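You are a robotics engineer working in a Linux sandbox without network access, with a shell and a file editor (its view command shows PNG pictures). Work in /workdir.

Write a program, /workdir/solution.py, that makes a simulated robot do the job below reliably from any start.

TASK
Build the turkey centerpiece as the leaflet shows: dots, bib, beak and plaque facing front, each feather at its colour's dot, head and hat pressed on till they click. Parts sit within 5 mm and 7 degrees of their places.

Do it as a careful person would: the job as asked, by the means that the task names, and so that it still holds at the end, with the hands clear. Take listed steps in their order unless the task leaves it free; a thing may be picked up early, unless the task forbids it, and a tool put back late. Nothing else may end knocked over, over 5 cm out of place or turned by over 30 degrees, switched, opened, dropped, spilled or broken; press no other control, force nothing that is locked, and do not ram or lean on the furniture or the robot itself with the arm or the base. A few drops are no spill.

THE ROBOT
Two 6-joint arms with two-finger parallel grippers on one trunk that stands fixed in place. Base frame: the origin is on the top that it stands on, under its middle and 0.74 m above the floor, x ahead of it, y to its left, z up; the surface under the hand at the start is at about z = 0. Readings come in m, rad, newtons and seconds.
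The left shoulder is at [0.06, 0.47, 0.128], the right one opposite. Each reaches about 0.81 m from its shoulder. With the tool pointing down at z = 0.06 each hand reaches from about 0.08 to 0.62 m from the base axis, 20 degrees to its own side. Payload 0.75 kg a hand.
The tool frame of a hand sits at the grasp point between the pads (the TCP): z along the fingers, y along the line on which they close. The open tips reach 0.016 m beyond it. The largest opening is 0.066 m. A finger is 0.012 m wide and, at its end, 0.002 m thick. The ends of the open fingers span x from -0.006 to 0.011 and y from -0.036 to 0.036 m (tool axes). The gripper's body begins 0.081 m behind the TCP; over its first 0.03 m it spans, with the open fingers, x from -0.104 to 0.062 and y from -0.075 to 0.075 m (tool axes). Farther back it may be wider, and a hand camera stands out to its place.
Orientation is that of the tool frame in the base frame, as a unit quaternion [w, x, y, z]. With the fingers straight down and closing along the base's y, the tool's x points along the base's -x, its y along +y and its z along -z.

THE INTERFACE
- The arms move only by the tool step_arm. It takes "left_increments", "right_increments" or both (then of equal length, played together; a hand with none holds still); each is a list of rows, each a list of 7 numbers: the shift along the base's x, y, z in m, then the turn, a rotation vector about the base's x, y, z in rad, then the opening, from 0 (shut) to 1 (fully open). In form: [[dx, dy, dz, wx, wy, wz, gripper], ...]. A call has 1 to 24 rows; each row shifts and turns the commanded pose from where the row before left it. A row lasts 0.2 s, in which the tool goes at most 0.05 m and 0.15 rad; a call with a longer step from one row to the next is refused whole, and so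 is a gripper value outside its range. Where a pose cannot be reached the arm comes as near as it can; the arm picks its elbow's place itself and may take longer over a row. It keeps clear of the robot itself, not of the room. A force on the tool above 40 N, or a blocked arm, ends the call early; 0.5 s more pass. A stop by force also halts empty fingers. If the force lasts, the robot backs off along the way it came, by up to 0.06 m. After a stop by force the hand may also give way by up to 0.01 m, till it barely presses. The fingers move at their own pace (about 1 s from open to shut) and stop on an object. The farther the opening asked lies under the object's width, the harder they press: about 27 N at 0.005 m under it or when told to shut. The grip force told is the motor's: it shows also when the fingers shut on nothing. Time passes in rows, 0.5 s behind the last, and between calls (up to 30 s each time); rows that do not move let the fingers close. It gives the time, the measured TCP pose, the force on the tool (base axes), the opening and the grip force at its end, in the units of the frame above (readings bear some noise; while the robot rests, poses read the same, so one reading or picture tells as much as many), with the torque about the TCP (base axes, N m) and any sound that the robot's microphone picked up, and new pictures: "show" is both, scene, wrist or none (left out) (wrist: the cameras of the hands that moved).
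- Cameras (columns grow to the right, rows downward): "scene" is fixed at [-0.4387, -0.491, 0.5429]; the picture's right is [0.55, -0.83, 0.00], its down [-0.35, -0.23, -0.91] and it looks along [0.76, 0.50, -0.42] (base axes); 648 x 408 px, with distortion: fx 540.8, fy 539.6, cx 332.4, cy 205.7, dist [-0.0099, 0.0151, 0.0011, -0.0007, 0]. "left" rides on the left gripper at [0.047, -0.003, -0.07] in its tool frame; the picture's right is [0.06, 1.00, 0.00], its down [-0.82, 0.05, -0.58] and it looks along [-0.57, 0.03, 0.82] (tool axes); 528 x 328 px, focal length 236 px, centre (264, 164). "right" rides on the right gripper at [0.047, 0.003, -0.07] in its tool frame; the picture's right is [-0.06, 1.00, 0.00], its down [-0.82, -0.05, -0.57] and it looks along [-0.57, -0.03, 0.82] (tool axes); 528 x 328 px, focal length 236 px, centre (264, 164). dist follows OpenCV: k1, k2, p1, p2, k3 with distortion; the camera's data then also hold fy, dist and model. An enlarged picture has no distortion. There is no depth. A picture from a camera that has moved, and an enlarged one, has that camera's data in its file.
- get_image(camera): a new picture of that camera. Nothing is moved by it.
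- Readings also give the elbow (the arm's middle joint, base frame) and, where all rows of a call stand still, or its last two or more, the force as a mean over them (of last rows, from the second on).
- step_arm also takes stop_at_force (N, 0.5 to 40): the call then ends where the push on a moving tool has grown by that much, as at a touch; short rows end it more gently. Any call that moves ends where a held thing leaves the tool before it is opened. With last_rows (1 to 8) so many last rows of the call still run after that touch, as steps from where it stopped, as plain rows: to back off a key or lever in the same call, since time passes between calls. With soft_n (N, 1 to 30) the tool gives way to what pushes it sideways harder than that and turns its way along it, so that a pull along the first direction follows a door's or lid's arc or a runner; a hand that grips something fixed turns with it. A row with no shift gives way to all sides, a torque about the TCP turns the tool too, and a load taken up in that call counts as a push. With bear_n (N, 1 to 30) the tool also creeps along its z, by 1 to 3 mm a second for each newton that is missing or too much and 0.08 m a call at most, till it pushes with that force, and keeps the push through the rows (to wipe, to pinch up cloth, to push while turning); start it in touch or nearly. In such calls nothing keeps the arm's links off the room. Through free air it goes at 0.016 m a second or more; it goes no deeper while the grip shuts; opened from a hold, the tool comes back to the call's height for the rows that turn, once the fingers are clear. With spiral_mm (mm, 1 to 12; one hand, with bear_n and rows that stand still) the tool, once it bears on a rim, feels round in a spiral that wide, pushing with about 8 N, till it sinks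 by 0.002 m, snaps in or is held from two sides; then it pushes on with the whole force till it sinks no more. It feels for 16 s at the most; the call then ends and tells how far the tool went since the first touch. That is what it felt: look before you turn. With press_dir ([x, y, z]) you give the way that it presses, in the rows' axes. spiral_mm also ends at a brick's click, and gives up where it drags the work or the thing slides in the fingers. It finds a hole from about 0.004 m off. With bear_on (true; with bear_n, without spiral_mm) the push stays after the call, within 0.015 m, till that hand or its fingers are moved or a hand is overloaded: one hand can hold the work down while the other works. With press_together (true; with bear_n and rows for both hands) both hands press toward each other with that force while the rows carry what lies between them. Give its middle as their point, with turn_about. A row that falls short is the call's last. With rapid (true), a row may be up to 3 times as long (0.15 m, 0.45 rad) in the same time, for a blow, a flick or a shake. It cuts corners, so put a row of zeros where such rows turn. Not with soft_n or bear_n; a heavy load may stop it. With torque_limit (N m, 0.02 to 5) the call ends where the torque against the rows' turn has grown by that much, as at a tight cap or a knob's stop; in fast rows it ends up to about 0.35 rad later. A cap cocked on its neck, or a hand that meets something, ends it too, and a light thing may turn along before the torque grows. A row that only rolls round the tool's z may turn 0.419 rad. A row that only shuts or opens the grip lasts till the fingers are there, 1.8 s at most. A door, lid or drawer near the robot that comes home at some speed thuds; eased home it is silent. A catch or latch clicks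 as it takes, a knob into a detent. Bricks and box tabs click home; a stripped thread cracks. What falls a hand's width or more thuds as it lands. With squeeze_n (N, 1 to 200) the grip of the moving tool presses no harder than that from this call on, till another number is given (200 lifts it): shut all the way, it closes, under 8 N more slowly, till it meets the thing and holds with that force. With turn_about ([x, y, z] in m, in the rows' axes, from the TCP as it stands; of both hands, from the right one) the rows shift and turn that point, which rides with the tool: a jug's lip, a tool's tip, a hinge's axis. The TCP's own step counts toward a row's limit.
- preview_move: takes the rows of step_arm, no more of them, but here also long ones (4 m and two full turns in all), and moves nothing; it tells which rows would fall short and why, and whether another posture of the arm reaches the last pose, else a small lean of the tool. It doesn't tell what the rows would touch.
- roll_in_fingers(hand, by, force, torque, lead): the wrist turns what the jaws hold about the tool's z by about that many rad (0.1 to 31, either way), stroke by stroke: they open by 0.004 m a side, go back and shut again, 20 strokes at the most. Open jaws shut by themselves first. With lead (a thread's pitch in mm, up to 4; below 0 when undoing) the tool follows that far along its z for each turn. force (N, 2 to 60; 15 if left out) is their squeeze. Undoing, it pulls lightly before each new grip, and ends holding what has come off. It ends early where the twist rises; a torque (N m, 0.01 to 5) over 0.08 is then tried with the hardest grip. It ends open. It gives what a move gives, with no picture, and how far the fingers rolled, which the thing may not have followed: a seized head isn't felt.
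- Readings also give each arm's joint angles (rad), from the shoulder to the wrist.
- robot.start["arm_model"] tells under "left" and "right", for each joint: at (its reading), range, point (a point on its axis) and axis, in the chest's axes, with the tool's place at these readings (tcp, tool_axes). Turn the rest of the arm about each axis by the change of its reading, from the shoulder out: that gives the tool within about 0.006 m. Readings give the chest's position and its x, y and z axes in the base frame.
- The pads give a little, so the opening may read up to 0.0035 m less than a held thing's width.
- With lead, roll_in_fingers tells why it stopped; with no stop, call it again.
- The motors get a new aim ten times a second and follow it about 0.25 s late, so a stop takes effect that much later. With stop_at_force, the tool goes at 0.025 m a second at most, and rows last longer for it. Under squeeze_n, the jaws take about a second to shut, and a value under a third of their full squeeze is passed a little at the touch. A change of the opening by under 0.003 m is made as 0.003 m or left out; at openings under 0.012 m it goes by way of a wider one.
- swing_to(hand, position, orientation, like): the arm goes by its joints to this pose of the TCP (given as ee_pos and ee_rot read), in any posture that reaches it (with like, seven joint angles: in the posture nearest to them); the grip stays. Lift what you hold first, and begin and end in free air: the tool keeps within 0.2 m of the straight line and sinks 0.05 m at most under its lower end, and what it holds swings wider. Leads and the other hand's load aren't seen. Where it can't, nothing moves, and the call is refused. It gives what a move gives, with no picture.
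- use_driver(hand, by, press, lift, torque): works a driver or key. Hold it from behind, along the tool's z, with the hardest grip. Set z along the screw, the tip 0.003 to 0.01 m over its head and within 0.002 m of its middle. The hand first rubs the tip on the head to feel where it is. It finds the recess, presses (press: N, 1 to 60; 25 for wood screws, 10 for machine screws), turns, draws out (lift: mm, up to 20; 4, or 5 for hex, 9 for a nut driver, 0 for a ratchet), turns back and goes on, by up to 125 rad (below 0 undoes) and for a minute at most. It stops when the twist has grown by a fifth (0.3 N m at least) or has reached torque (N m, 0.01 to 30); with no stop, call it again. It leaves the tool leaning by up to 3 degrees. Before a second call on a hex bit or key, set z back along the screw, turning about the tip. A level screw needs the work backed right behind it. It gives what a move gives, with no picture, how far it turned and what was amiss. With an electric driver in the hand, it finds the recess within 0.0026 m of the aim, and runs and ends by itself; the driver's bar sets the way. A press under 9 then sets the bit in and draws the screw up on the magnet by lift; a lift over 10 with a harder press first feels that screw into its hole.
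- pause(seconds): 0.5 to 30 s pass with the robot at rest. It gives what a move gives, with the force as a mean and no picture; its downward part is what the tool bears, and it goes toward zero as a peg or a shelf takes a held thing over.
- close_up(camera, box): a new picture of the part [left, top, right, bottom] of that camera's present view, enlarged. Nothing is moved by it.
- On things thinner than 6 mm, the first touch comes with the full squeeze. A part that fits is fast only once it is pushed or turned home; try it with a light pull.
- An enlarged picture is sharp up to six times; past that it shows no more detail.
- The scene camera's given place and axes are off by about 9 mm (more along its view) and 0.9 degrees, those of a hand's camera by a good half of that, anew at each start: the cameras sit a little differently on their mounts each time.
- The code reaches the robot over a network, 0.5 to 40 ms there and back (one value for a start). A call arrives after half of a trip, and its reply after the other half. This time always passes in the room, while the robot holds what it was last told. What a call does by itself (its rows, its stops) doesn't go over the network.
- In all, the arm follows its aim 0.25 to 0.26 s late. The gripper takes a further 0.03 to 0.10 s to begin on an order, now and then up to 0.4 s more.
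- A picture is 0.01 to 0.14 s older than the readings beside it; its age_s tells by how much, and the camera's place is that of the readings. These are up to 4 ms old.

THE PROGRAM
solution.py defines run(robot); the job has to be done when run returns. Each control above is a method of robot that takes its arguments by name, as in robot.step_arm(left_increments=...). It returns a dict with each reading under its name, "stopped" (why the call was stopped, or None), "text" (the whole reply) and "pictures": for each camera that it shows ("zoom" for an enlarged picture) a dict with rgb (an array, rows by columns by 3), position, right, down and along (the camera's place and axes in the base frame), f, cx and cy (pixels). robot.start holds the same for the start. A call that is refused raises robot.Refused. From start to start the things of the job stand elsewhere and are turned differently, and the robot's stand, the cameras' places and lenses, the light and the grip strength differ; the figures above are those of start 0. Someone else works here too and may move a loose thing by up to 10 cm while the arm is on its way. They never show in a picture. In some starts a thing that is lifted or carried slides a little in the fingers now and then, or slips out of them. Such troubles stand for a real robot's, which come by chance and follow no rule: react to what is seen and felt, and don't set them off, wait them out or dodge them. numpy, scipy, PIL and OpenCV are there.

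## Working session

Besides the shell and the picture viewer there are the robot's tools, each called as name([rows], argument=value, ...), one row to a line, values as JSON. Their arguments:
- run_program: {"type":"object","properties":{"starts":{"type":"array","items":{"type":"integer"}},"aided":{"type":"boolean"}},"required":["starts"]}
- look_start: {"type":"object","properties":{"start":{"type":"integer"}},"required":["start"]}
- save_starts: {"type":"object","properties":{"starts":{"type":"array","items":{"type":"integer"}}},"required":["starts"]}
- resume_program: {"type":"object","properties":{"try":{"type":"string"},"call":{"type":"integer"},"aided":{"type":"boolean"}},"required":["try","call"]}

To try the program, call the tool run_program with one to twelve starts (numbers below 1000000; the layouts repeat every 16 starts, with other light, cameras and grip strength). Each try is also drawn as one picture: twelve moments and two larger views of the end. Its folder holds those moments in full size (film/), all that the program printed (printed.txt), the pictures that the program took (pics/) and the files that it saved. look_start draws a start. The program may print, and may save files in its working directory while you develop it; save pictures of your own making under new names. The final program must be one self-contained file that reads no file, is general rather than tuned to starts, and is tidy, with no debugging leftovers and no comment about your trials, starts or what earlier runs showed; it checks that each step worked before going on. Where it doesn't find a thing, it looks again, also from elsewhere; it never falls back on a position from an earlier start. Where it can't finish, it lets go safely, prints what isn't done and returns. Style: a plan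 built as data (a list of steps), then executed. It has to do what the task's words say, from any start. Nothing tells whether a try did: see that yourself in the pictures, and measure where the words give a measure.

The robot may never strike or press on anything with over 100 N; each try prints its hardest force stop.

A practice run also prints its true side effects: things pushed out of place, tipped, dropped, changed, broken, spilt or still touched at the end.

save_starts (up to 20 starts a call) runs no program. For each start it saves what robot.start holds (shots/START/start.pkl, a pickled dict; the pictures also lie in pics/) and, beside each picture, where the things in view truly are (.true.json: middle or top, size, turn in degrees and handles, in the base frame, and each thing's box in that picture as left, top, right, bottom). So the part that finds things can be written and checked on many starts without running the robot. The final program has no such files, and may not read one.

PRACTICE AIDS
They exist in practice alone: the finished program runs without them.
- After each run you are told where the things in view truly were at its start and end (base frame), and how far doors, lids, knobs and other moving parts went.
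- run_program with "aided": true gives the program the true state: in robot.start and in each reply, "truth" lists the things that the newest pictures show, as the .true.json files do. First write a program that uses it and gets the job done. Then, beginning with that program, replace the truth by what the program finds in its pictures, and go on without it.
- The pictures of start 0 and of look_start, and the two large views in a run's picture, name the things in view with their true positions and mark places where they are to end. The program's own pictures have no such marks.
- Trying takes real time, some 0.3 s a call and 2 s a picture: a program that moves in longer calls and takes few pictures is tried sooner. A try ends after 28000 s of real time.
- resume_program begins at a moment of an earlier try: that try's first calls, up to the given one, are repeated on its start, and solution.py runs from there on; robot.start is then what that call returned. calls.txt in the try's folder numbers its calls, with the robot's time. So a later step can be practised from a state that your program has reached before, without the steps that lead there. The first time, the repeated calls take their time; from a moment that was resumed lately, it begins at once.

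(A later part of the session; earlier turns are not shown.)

```bash
cd /workdir; grep -v sight runs/013_start0/dev.txt | cut -c1-300 | sed -n '5,75p' | sed 's/  */ /g'; grep TRIAL runs/013_start{5,8,14}/dev.txt | grep fan | sed 's/  */ /g' | cut -c12-330
```

```text
[82] plinth to go [13.56 7.25] 1.4913890310566187
[82] == fan right lean 20
[94] opening 0.018 for 0.018600000000000002 26.8
[100] cmp left [0.48 0.56 0.97] [-0.12 0.07 0.09] sd [0.89 0.29 0.77]
[102] cmp left [-0.11 -0.61 0.05] [-0.08 -0.08 -0.12] sd [0.7 0.22 0.61]
[106] cmp left [ 1.19 0.28 -1.05] [-0.37 -0.9 -0.04] sd [0.29 0.17 0.19]
[107] cmp right [-0. -0.01 0.06] [0.01 0.14 0.06] sd [0.24 0.15 0.18]
[111] TRIAL fan spiral from [ 1.47 1.83 13.55] to [ 1.44 -1.3 2.42 1.86 -1.13 0.54] IN 16s right joints allow a turn about the tool's z of: [2.269, -3.665] | the right tool went since the first touch: [0.0001, -0.0077, -0.0083] | stopped in row 2 (right hand): it sank and bears again, or is h
[114] cmp left [ 3.6 -0.64 3.47] [ 1.12 -3. -1.22] sd [0.35 0.74 0.47]
[115] cmp right [-0.12 0.52 0.38] [-0.7 -0.26 0.37] sd [0.31 0.48 0.29]
[119] touch [ 1.16 1.93 10.98 0.53 -0.61 0.15] right joints allow a turn about the tool's z of: [2.269, -3.665]
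[120] wipe 3 [ 2.04 1.09 10.66 0.72 -0.89 0.05] right joints allow a turn about the tool's z of: [2.269, -3.665]
[121] wipe 4.5 [ 3.12 1.33 9.95 0.79 -1.03 0.2 ] right joints allow a turn about the tool's z of: [2.269, -3.665]
[122] wipe 6 [ 2.46 0.62 -1.53 0.52 -0.73 -0.02] right joints allow a turn about the tool's z of: [2.269, -3.665]
[122] TRIAL fan wipe from [-1.11 -0.08 10.84] to [ 2.46 0.62 -1.53 0.52 -0.73 -0.02] IN 17s right joints allow a turn about the tool's z of: [2.269, -3.665] plinth c [0.294, 0.047, 0.016] yaw 30.0 tilt 0 z [0.0, 0.032]
[125] cmp left [-0.61 0.01 1.27] [0.51 0.93 0.11] sd [0.31 0.78 0.54]
[126] cmp right [-0.2 0.6 0.45] [-0.42 -0.25 0.01] sd [0.26 0.43 0.28]
[130] TRIAL fan spiral from [-2.03 1.5 14.02] to [ 1.15 1.09 7.4 2.29 -1.88 0.22] IN 18s right joints allow a turn about the tool's z of: [2.269, -3.665] | the right tool went since the first touch: [0.0013, -0.0045, -0.0039] plinth c [0.293, 0.046, 0.016] yaw 31.0 tilt 0 z [0.0, 0.032]
[133] cmp left [2.98 3.74 0.72] [ 0.95 0.99 -0.72] sd [0.32 0.8 0.55]
[134] cmp right [-0.95 2.18 1.5 ] [-1.31 1.08 -0.31] sd [0.27 0.5 0.34]
[138] touch [ 1.81 2.36 11.39 0.34 -0.78 0.02] right joints allow a turn about the tool's z of: [2.269, -3.665]
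[139] wipe 3 [ 2.25 3.54 10.16 0.86 -1.61 -0.02] right joints allow a turn about the tool's z of: [2.269, -3.665]
[140] wipe 4.5 [ 2.88 4. 9.79 1.07 -1.66 0.12] right joints allow a turn about the tool's z of: [2.269, -3.665]
[141] wipe 6 [ 4.01 4.02 9.05 0.85 -1.61 0.1 ] right joints allow a turn about the tool's z of: [2.269, -3.665]
[141] TRIAL fan wipe from [-0.51 0.23 15.53] to [ 4.01 4.02 9.05 0.85 -1.61 0.1 ] OUT 17s right joints allow a turn about the tool's z of: [2.269, -3.665] plinth c [0.294, 0.04, 0.016] yaw 31.0 tilt 0 z [0.0, 0.032]
[144] cmp left [-2.21 -0.38 2.04] [0.85 1.31 0.78] sd [0.31 0.77 0.53]
[145] cmp right [-0.12 0.71 0.53] [-0.37 -0.23 0.24] sd [0.26 0.45 0.3 ]
[149] TRIAL fan spiral from [-0.17 0.57 12.6 ] to [-1.64 -1.37 -0.26 0.91 -2.16 0.2 ] IN 7s right joints allow a turn about the tool's z of: [2.269, -3.84] | the right tool went since the first touch: [-0.0023, -0.0056, -0.0119] | stopped in row 2 (right hand): it sank and bears again, or is he
[152] cmp left [ 0.53 -0.58 -0.75] [0.44 2.02 0.05] sd [0.54 0.8 0.54]
[153] cmp right [-0.82 1.28 0.89] [-1.16 -0.46 0.25] sd [0.4 0.47 0.31]
[157] touch [ 2.59 1.86 11.06 0.76 -0.31 -0.34] right joints allow a turn about the tool's z of: [2.269, -3.84]
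[158] wipe 3 [ 4.92 2.35 10.96 1.47 -1.43 -0.44] right joints allow a turn about the tool's z of: [2.269, -3.84]
[159] wipe 4.5 [ 5.06 2.21 10.55 1.37 -1.29 -0.34] right joints allow a turn about the tool's z of: [2.269, -3.84]
[160] wipe 6 [ 6.35 2.32 10.03 1.25 -1.38 -0.48] right joints allow a turn about the tool's z of: [2.269, -3.84]
[160] TRIAL fan wipe from [ 1.22 -0.27 13.67] to [ 6.35 2.32 10.03 1.25 -1.38 -0.48] OUT 17s right joints allow a turn about the tool's z of: [2.269, -3.84] plinth c [0.292, 0.036, 0.016] yaw 31.0 tilt 0 z [0.0, 0.032]
[163] cmp left [ 1.59 -3.16 2.7 ] [ 0.84 0.71 -0.06] sd [0.46 0.79 0.53]
[164] cmp right [-0.53 2.13 1.31] [-1.37 -0.06 -0.74] sd [0.32 0.49 0.33]
[168] plain [ 2.24 -0.09 12.79 0.26 -0.7 0.08]
[169] right joints allow a turn about the tool's z of: [2.094, -3.84] | the right tool went since the first touch: [0.0001, -0.0066, -0.0048] [ 2.96 -3.57 4.5 2.86 -2.79 0.07]
[170] down [ 3.52 -2.89 4.04 2.75 -3.75 0.07]
[174] cmp failed left
[174] END [ 0. -0. 0. 0. 0. 0.] fan c [0.265, 0.076, 0.062] yaw 32.0 tilt 0 z [0.021, 0.103]
[174] == yellow feather left lean 0
[185] opening 0.0068 for 0.0070999999999999995 27.1
[193] cmp failed right
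[195] cmp right [ 5.28 4.06 -2.14] [-0.66 -2.08 -0.78] sd [0.86 0.53 0.72]
[199] cmp failed right
[200] cmp left [-0. -0.63 -0.44] [ 0.29 -0.34 -0.16] sd [0.57 0.3 0.52]
[204] TRIAL feather spiral from [-0.88 -0.58 26.96] to [ 4.2 1.89 -46.28 -1.3 0.47 -0.15] IN 22s left joints allow a turn about the tool's z of: [4.538, -1.396] | the left tool went since the first touch: [0.0027, 0.0087, -0.0029] fan c [0.266, 0.075, 0.062] yaw 32.0 tilt 0 z [0.021, 0.10
[208] cmp failed right
[209] cmp left [-1.28 -1.14 1.41] [-0.25 0.56 -0.36] sd [0.78 0.4 0.97]
[213] touch [-0.4 -4.19 25.85 -0.73 0.08 -0.04] left joints allow a turn about the tool's z of: [4.538, -1.396]
[214] wipe 3 [-0.21 -5.41 25.65 -1.37 -0.11 0.1 ] left joints allow a turn about the tool's z of: [4.538, -1.396]
[215] wipe 4.5 [ 0.07 -5.88 25.26 -1.48 -0.09 -0.04] left joints allow a turn about the tool's z of: [4.538, -1.396]
[216] wipe 6 [ 0.05 -5.8 24.86 -1.46 0.02 -0.14] left joints allow a turn about the tool's z of: [4.538, -1.396]
[216] TRIAL feather wipe from [-0.02 -1.72 25.96] to [ 0.05 -5.8 24.86 -1.46 0.02 -0.14] OUT 17s left joints allow a turn about the tool's z of: [4.538, -1.396] fan c [0.266, 0.075, 0.062] yaw 32.0 tilt 0 z [0.021, 0.103]
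[219] cmp failed right
[220] cmp left [-5.75 1.28 0.94] [ 0.91 2.64 -0.29] sd [0.53 0.32 1.11]
[224] TRIAL feather spiral from [-1.55 3.22 25.8 ] to [ -1.29 -0.22 -44.88 -1.15 0.17 0. ] IN 13s left joints allow a turn about the tool's z of: [4.712, -1.396] fan c [0.266, 0.075, 0.062] yaw 32.0 tilt 0 z [0.021, 0.103]
[227] cmp failed right
[228] cmp left [-1.49 -0.22 1.17] [-0.15 0.72 -0.02] sd [0.6 0.27 1.18]
[232] touch [ 0.93 -5.2 26.31 -0.74 -0.19 0. ] left joints allow a turn about the tool's z of: [4.712, -1.396]
[233] wipe 3 [ 0.99 -6.18 25.98 -1.24 -0.31 -0.04] left joints allow a turn about the tool's z of: [4.712, -1.396]
[234] wipe 4.5 [ 0.74 -6.4 25.52 -1.41 -0.05 -0.26] left joints allow a turn about the tool's z of: [4.712, -1.396]
[235] wipe 6 [ 0.67 -6.81 25.06 -1.6 0.11 -0.26] left joints allow a turn about the tool's z of: [4.712, -1.396]
[235] TRIAL feather wipe from [ 0.93 -1.58 26.5 ] to [ 0.67 -6.81 25.06 -1.6 0.11 -0.26] OUT 17s left joints allow a turn about the tool's z of: [4.712, -1.396] fan c [0.266, 0.075, 0.062] yaw 32.0 tilt 0 z [0.021, 0.103]
[238] cmp failed right
[239] cmp left [0.27 0.1 1.25] [ 0.07 0.3 -0.28] sd [0.49 0.31 1.16]
[243] TRIAL feather spiral from [-0.17 -1.17 26.4 ] to [ 1.51 0.9 22.98 -2.01 0.39 -0.67] OUT 17s left joints allow a turn about the tool's z of: [4.538, -1.396] | the left tool went since the first touch: [-0.0012, 0.0061, -0.0039] fan c [0.265, 0.077, 0.062] yaw 32.0 tilt 3 z [0.021, 0.104]
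[246] cmp failed right
[247] cmp left [ 3.27 -1.31 2.08] [-0.87 -0.55 0.44] sd [0.45 0.31 1.14]
art5/dev.txt:[139] TRIAL fan spiral from [-1.62 -1.06 15.15] to [ 1.67 0.01 0.52 -0.11 -0.96 0.53] IN 4s right joints allow a turn about the tool's z of: [5.411, -0.524] | the right tool went since the first touch: [0.0001, 0.0011, -0.0095] | stopped in row 2 (right hand): it sank and bears again, or is held from two 
art5/dev.txt:[150] TRIAL fan wipe from [ 3.56 3.69 16.05] to [ 7.89 4.43 10.09 1.07 -1.87 0.69] OUT 17s right joints allow a turn about the tool's z of: [5.411, -0.524] plinth c [0.319, 0.056, 0.016] yaw 36.0 tilt 0 z [0.0, 0.032]
art5/dev.txt:[158] TRIAL fan spiral from [ 0.63 0.11 11.2 ] to [ 4.69 2.4 0.38 0.93 -1.96 0.17] IN 4s right joints allow a turn about the tool's z of: [5.411, -0.524] | the right tool went since the first touch: [0.001, 0.0018, -0.0101] | stopped in row 2 (right hand): it sank and bears again, or is held from two side
art5/dev.txt:[167] TRIAL fan wipe from [ 0.53 -1.36 12.72] to [ 5.91 0.51 6.6 0.72 -1.3 0.13] IN 7s right joints allow a turn about the tool's z of: [5.411, -0.524] plinth c [0.319, 0.057, 0.016] yaw 35.0 tilt 0 z [0.0, 0.032]
art5/dev.txt:[175] TRIAL fan spiral from [-1.28 -0.83 9.37] to [-0.32 -2. -4.5 2.23 -2.58 3.82] IN 18s right joints allow a turn about the tool's z of: [5.585, -0.524] | the right tool went since the first touch: [-0.0001, -0.0049, -0.0056] plinth c [0.32, 0.056, 0.016] yaw 39.0 tilt 0 z [0.0, 0.032]
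art5/dev.txt:[183] TRIAL fan wipe from [ 2.24 0.62 14.54] to [ 2.77 1.47 6.94 0.47 -0.74 0.45] IN 1s right joints allow a turn about the tool's z of: [5.411, -0.524] plinth c [0.323, 0.047, 0.016] yaw 36.0 tilt 0 z [0.0, 0.032]
art5/dev.txt:[224] TRIAL feather spiral from [-2.07 -5.13 34.42] to [-7.95 -0.77 32.67 -0.68 -0.07 -0.2 ] OUT 17s left joints allow a turn about the tool's z of: [4.712, -1.222] | the left tool went since the first touch: [-0.007, -0.0021, -0.0019] fan c [0.282, 0.117, 0.073] yaw 35.0 tilt 1 z [0.032, 0.114]
art5/dev.txt:[235] TRIAL feather wipe from [ 0.86 -1.83 30.4 ] to [ 2.69 3.42 31.01 1.04 -0.51 0.03] OUT 17s left joints allow a turn about the tool's z of: [4.712, -1.222] fan c [0.281, 0.119, 0.073] yaw 35.0 tilt 3 z [0.032, 0.115]
art5/dev.txt:[243] TRIAL feather spiral from [ 1.72 -1.11 30.5 ] to [-5.34 5.07 28.93 -0.52 0.32 1.02] OUT 17s left joints allow a turn about the tool's z of: [4.712, -1.222] | the left tool went since the first touch: [-0.0093, 0.0002, -0.0019] fan c [0.281, 0.12, 0.073] yaw 35.0 tilt 5 z [0.031, 0.115]
art5/dev.txt:[254] TRIAL feather wipe from [ 1.08 -3.47 30.43] to [-0.06 -1.32 30.44 -0.13 0.11 -0.22] OUT 17s left joints allow a turn about the tool's z of: [4.712, -1.396] fan c [0.283, 0.119, 0.073] yaw 35.0 tilt 1 z [0.032, 0.114]
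art5/dev.txt:[262] TRIAL feather spiral from [-0.2 -4.45 30.24] to [-5.16 1.14 29.87 -0.95 0.85 -0.45] OUT 17s left joints allow a turn about the tool's z of: [4.538, -1.396] | the left tool went since the first touch: [-0.0068, 0.0015, -0.0008] fan c [0.282, 0.12, 0.073] yaw 35.0 tilt 2 z [0.032, 0.114]
art5/dev.txt:[273] TRIAL feather wipe from [ 4.64 -4.42 28.45] to [ 0.13 -4.79 28. -0.68 0.4 -0.15] OUT 17s left joints allow a turn about the tool's z of: [4.538, -1.396] fan c [0.288, 0.121, 0.073] yaw 35.0 tilt 3 z [0.032, 0.115]
art5/dev.txt:[311] TRIAL feather spiral from [ 1.66 0.01 27.02] to [ 1.5 -1.24 -51.18 -0.56 0.37 0.13] IN 12s left joints allow a turn about the tool's z of: [2.094, -3.84] fan c [0.257, 0.164, 0.009] yaw 36.0 tilt 90 z [0.0, 0.019]
art5/dev.txt:[320] TRIAL feather wipe from [ 1.08 0.27 25.55] to [-0.14 0.47 15.75 0.04 -0.02 -0.19] IN 1s left joints allow a turn about the tool's z of: [2.094, -3.84] fan c [0.257, 0.164, 0.009] yaw 36.0 tilt 90 z [0.0, 0.019]
art5/dev.txt:[328] TRIAL feather spiral from [-4.51 1.29 21.75] to [ -5.61 -1.15 -54.67 -0.26 0.17 -0.7 ] IN 12s left joints allow a turn about the tool's z of: [2.094, -3.84] fan c [0.257, 0.164, 0.009] yaw 36.0 tilt 90 z [0.0, 0.019]
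art5/dev.txt:[337] TRIAL feather wipe from [-1.69 -0.14 24.28] to [-3.63 -0.82 14.51 0.09 0.19 -0.21] IN 1s left joints allow a turn about the tool's z of: [2.094, -3.84] fan c [0.257, 0.164, 0.009] yaw 36.0 tilt 90 z [0.0, 0.019]
art5/dev.txt:[345] TRIAL feather spiral from [-1.39 1.58 27. ] to [ -1.76 2.01 -52.04 -0.26 0.42 -0.11] IN 12s left joints allow a turn about the tool's z of: [2.094, -3.84] fan c [0.257, 0.164, 0.009] yaw 36.0 tilt 90 z [0.0, 0.019]
art5/dev.txt:[354] TRIAL feather wipe from [-1.4 -0.9 24.68] to [-5.17 -1.37 13.37 0.3 -0.41 -0.69] IN 1s left joints allow a turn about the tool's z of: [2.094, -3.84] fan c [0.257, 0.164, 0.009] yaw 36.0 tilt 90 z [0.0, 0.019]
art8/dev.txt:[116] TRIAL fan spiral from [ 0.64 0.36 11.24] to [10.19 4.76 2.66 1.4 -2.49 0. ] IN 18s right joints allow a turn about the tool's z of: [5.061, -0.873] | the right tool went since the first touch: [0.0017, 0.0038, -0.0067] plinth c [0.309, 0.056, 0.016] yaw 29.0 tilt 0 z [0.0, 0.032]
art8/dev.txt:[125] TRIAL fan wipe from [ 3.14 0.36 15.76] to [ 6.44 1.26 5.15 0.94 -1.55 -0.09] IN 7s right joints allow a turn about the tool's z of: [5.061, -0.873] plinth c [0.309, 0.046, 0.016] yaw 30.0 tilt 0 z [0.0, 0.032]
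art8/dev.txt:[133] TRIAL fan spiral from [-0.86 -1.49 13.64] to [ 1.84 -1.67 -0.7 1.82 -2.83 0.36] IN 8s right joints allow a turn about the tool's z of: [5.061, -1.047] | the right tool went since the first touch: [-0.0008, -0.0032, -0.0066] | stopped in row 2 (right hand): it sank and bears again, or is held from tw
art8/dev.txt:[144] TRIAL fan wipe from [ 0.63 -0.17 13.06] to [ 4.72 2.41 9.27 0.32 -1.12 0.04] OUT 17s right joints allow a turn about the tool's z of: [5.061, -1.047] plinth c [0.306, 0.041, 0.016] yaw 30.0 tilt 0 z [0.0, 0.032]
art8/dev.txt:[152] TRIAL fan spiral from [-0.68 -2.61 11.2 ] to [ 1.49 -1.75 1.58 3.21 -3.13 1.94] IN 19s right joints allow a turn about the tool's z of: [5.061, -1.047] | the right tool went since the first touch: [-0.0005, -0.006, -0.0043] plinth c [0.308, 0.04, 0.016] yaw 31.0 tilt 0 z [0.0, 0.032]
art8/dev.txt:[163] TRIAL fan wipe from [ 2.37 1.88 17.55] to [ 6.04 4.95 9.87 1.24 -1.56 0.13] OUT 17s right joints allow a turn about the tool's z of: [5.061, -0.873] plinth c [0.313, 0.033, 0.016] yaw 29.0 tilt 0 z [0.0, 0.032]
art8/dev.txt:[208] TRIAL feather spiral from [ 3.44 -3.44 27.5 ] to [ 4.07 -1.69 24.7 -1.99 0.43 -0.43] OUT 17s left joints allow a turn about the tool's z of: [4.538, -1.396] | the left tool went since the first touch: [-0.0011, 0.0057, -0.003] fan c [0.279, 0.103, 0.073] yaw 29.0 tilt 0 z [0.032, 0.114]
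art8/dev.txt:[217] TRIAL feather wipe from [-1.68 -0.71 23.14] to [-0.67 -7.33 9.4 -1.35 0.17 -0.13] IN 7s left joints allow a turn about the tool's z of: [4.538, -1.396] fan c [0.279, 0.102, 0.073] yaw 30.0 tilt 3 z [0.032, 0.115]
art8/dev.txt:[225] TRIAL feather spiral from [ 0.49 2.17 26.4 ] to [ 0.84 0.94 -47.62 -0.93 -0.24 0.25] IN 12s left joints allow a turn about the tool's z of: [4.538, -1.396] fan c [0.25, 0.152, 0.009] yaw 27.0 tilt 90 z [0.0, 0.019]
art8/dev.txt:[235] TRIAL feather wipe from [ 1.53 -1.35 25.3 ] to [ 1.98 -3.85 -27.53 -0.3 -0. 0.24] IN 7s left joints allow a turn about the tool's z of: [4.538, -1.396] fan c [0.25, 0.152, 0.009] yaw 27.0 tilt 90 z [0.0, 0.019]
art8/dev.txt:[243] TRIAL feather spiral from [ 1.51 -2.98 25.23] to [ 1.71 -2.99 -49.52 -0.98 -0.18 0.11] IN 12s left joints allow a turn about the tool's z of: [4.538, -1.396] fan c [0.25, 0.152, 0.009] yaw 27.0 tilt 90 z [0.0, 0.019]
art8/dev.txt:[253] TRIAL feather wipe from [ 0.64 2.14 23.46] to [ 1.44 -2.86 -24.05 -1.18 0.01 0.13] IN 7s left joints allow a turn about the tool's z of: [4.538, -1.396] fan c [0.25, 0.152, 0.009] yaw 27.0 tilt 90 z [0.0, 0.019]
art8/dev.txt:[291] TRIAL feather spiral from [ 1.28 2.1 26.63] to [ 1.09 0.95 -49.91 -0.2 0.43 0.65] IN 12s left joints allow a turn about the tool's z of: [5.061, -1.047] | heard: thud fan c [0.25, 0.152, 0.009] yaw 27.0 tilt 90 z [0.0, 0.019]
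art8/dev.txt:[300] TRIAL feather wipe from [-4.18 1.1 22.55] to [-7.56 0.67 13.71 0.07 0.04 -0.36] IN 1s left joints allow a turn about the tool's z of: [5.061, -0.873] fan c [0.25, 0.152, 0.009] yaw 27.0 tilt 90 z [0.0, 0.019]
art8/dev.txt:[308] TRIAL feather spiral from [ 0.94 1.34 24.77] to [ 0.66 1.31 -51.85 0.02 0.36 0.76] IN 12s left joints allow a turn about the tool's z of: [4.887, -1.047] fan c [0.25, 0.152, 0.009] yaw 27.0 tilt 90 z [0.0, 0.019]
art8/dev.txt:[317] TRIAL feather wipe from [-2.3 2.95 23.88] to [-5.74 2.41 14.02 0.61 -0.19 -0.47] IN 1s left joints allow a turn about the tool's z of: [5.061, -0.873] fan c [0.25, 0.152, 0.009] yaw 27.0 tilt 90 z [0.0, 0.019]
art8/dev.txt:[325] TRIAL feather spiral from [ 0.08 -1.59 25.37] to [ 1.2 -1.63 -51.75 -0.38 0.65 0.66] IN 12s left joints allow a turn about the tool's z of: [4.887, -1.047] fan c [0.25, 0.152, 0.009] yaw 27.0 tilt 90 z [0.0, 0.019]
art8/dev.txt:[334] TRIAL feather wipe from [-3.48 -0.2 22.39] to [-4.93 -2.06 12.84 0.11 -0.17 -0.25] IN 1s left joints allow a turn about the tool's z of: [5.061, -0.873] fan c [0.25, 0.152, 0.009] yaw 27.0 tilt 90 z [0.0, 0.019]
art14/dev.txt:[115] TRIAL fan spiral from [-1.59 0.95 12.81] to [ 0.27 -1.4 -2.15 2.25 -2.44 -1.43] IN 18s right joints allow a turn about the tool's z of: [2.094, -3.84] | the right tool went since the first touch: [0.0002, -0.0058, -0.0038] plinth c [0.296, 0.043, 0.016] yaw 29.0 tilt 0 z [0.0, 0.032]
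art14/dev.txt:[123] TRIAL fan wipe from [ 0.21 -0.11 12.85] to [ 1.64 0.95 6.7 0.36 -0.2 0.29] IN 1s right joints allow a turn about the tool's z of: [2.269, -3.84] plinth c [0.299, 0.035, 0.016] yaw 29.0 tilt 0 z [0.0, 0.032]
art14/dev.txt:[131] TRIAL fan spiral from [-3.56 0.82 14.76] to [ 0.99 -1.73 3.79 2.41 -2.62 -0.29] IN 18s right joints allow a turn about the tool's z of: [2.094, -3.84] | the right tool went since the first touch: [0.0021, -0.0065, -0.0033] plinth c [0.299, 0.035, 0.016] yaw 29.0 tilt 0 z [0.0, 0.032]
art14/dev.txt:[140] TRIAL fan wipe from [-0.16 -1.88 15.06] to [ 2.38 0.92 6.29 1.13 -1.6 0.01] IN 7s right joints allow a turn about the tool's z of: [2.094, -3.84] plinth c [0.297, 0.034, 0.016] yaw 29.0 tilt 0 z [0.0, 0.032]
art14/dev.txt:[148] TRIAL fan spiral from [ 0.43 -0.53 13.97] to [ 8.39 8.87 1.92 1.03 -2.37 -1.31] IN 18s right joints allow a turn about the tool's z of: [2.094, -3.84] | the right tool went since the first touch: [-0.0012, 0.0068, -0.0032] plinth c [0.297, 0.034, 0.016] yaw 29.0 tilt 0 z [0.0, 0.032]
art14/dev.txt:[156] TRIAL fan wipe from [-0.02 -1.22 14.84] to [-0.33 -0.3 6.45 0.42 0.07 0.51] IN 1s right joints allow a turn about the tool's z of: [2.094, -3.84] plinth c [0.297, 0.034, 0.016] yaw 29.0 tilt 0 z [0.0, 0.032]
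art14/dev.txt:[200] TRIAL feather spiral from [ 1.94 1.42 23.22] to [ 2.49 0.94 -51.06 -0.68 -0.34 0.37] IN 12s left joints allow a turn about the tool's z of: [4.538, -1.396] fan c [0.291, 0.053, 0.041] yaw 25.0 tilt 90 z [0.032, 0.051]
art14/dev.txt:[210] TRIAL feather wipe from [-0.99 2.9 25.13] to [ -1.66 -1.16 -21.01 -0.84 0.07 -0.14] IN 7s left joints allow a turn about the tool's z of: [4.538, -1.396] fan c [0.291, 0.053, 0.041] yaw 25.0 tilt 90 z [0.032, 0.051]
art14/dev.txt:[218] TRIAL feather spiral from [ 2.33 0.13 25.7 ] to [ 3.04 -1.73 -48.94 -1.05 0.08 0.29] IN 12s left joints allow a turn about the tool's z of: [4.538, -1.396] fan c [0.291, 0.053, 0.041] yaw 25.0 tilt 90 z [0.032, 0.051]
art14/dev.txt:[227] TRIAL feather wipe from [ 1.64 -0.37 24.52] to [ 1.74 -2.22 19.86 -0.39 -0.05 0.01] IN 1s left joints allow a turn about the tool's z of: [4.538, -1.396] fan c [0.291, 0.053, 0.041] yaw 25.0 tilt 90 z [0.032, 0.051]
art14/dev.txt:[235] TRIAL feather spiral from [ 2.99 -1.34 25.8 ] to [ 4.67 -3.26 -46.93 -1.15 -0.37 0.49] IN 12s left joints allow a turn about the tool's z of: [4.538, -1.396] fan c [0.291, 0.053, 0.041] yaw 25.0 tilt 90 z [0.032, 0.051]
art14/dev.txt:[244] TRIAL feather wipe from [-0.01 -0.27 23.29] to [ 0.33 -3.11 19.69 -0.36 0.07 0.02] IN 1s left joints allow a turn about the tool's z of: [4.538, -1.396] fan c [0.291, 0.053, 0.041] yaw 25.0 tilt 90 z [0.032, 0.051]
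art14/dev.txt:[283] TRIAL feather spiral from [ 0.03 2.63 25.22] to [ 0.73 2.09 -51.37 -0.11 0.26 0.21] IN 12s left joints allow a turn about the tool's z of: [5.061, -0.873] fan c [0.291, 0.053, 0.041] yaw 25.0 tilt 90 z [0.032, 0.051]
art14/dev.txt:[292] TRIAL feather wipe from [-2.62 3.02 24.43] to [-4.61 2.78 13.96 0.33 -0.07 -0.23] IN 1s left joints allow a turn about the tool's z of: [5.061, -0.873] fan c [0.291, 0.053, 0.041] yaw 25.0 tilt 90 z [0.032, 0.051]
art14/dev.txt:[300] TRIAL feather spiral from [-2.54 1.49 22.89] to [ -3.88 0.23 -54.92 0.22 -0.18 -0. ] IN 12s left joints allow a turn about the tool's z of: [5.061, -0.873] fan c [0.291, 0.053, 0.041] yaw 25.0 tilt 90 z [0.032, 0.051]
art14/dev.txt:[309] TRIAL feather wipe from [-0.23 1.12 25.18] to [-2.54 1.06 15.49 -0.04 0.02 0.04] IN 1s left joints allow a turn about the tool's z of: [5.061, -0.873] fan c [0.291, 0.053, 0.041] yaw 25.0 tilt 90 z [0.032, 0.051]
art14/dev.txt:[317] TRIAL feather spiral from [-3.09 -1.55 24.43] to [ -4.18 -1.32 -54.84 -0.04 -0.14 -0.08] IN 12s left joints allow a turn about the tool's z of: [5.061, -0.873] fan c [0.291, 0.053, 0.041] yaw 26.0 tilt 90 z [0.032, 0.051]
art14/dev.txt:[326] TRIAL feather wipe from [ 3.59 0.9 24.5 ] to [ 2.22 -2.1 17.33 0.04 -0.07 0.29] IN 1s left joints allow a turn about the tool's z of: [5.061, -0.873] fan c [0.291, 0.053, 0.041] yaw 26.0 tilt 90 z [0.032, 0.051]
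```

```bash
cd /workdir && ls && ls src dev && wc -l src/*.py
```

```text
build.sh
dev
mont.py
pics
runs
shots
show_layouts.py
solution.py
src
start0
dev:
a1.py
a2.py
a3.py
a4.py
a5.py
a6.py
a7.py
a8.py
a9.py
b1.py
b2.py
b3.py
b4.py
b5.py
c1.py
c2.py
c3.py
c4.py
cal004.pkl
core.py
d1.py
d2.py
e1.py
e2.py
e3.py
e4.py
e5.py
e6.py
e7.py
e8.py
fake.py
hooks.py
kin0.py
label.py
labels.pkl
ld.py
offline.py
over.py
paintdata.pkl
paints.py
prep.py
res.pkl
shapefit.py
shapes0.py
show.py

src:
10_geometry.py
20_solids.py
30_shapes.py
40_vision.py
42_paints.py
50_arm.py
60_room.py
62_calibration.py
70_grips.py
72_handling.py
74_aligning.py
   99 src/10_geometry.py
  129 src/20_solids.py
  120 src/30_shapes.py
  230 src/40_vision.py
   18 src/42_paints.py
  153 src/50_arm.py
  168 src/60_room.py
   81 src/62_calibration.py
   82 src/70_grips.py
   86 src/72_handling.py
   51 src/74_aligning.py
 1217 total
```

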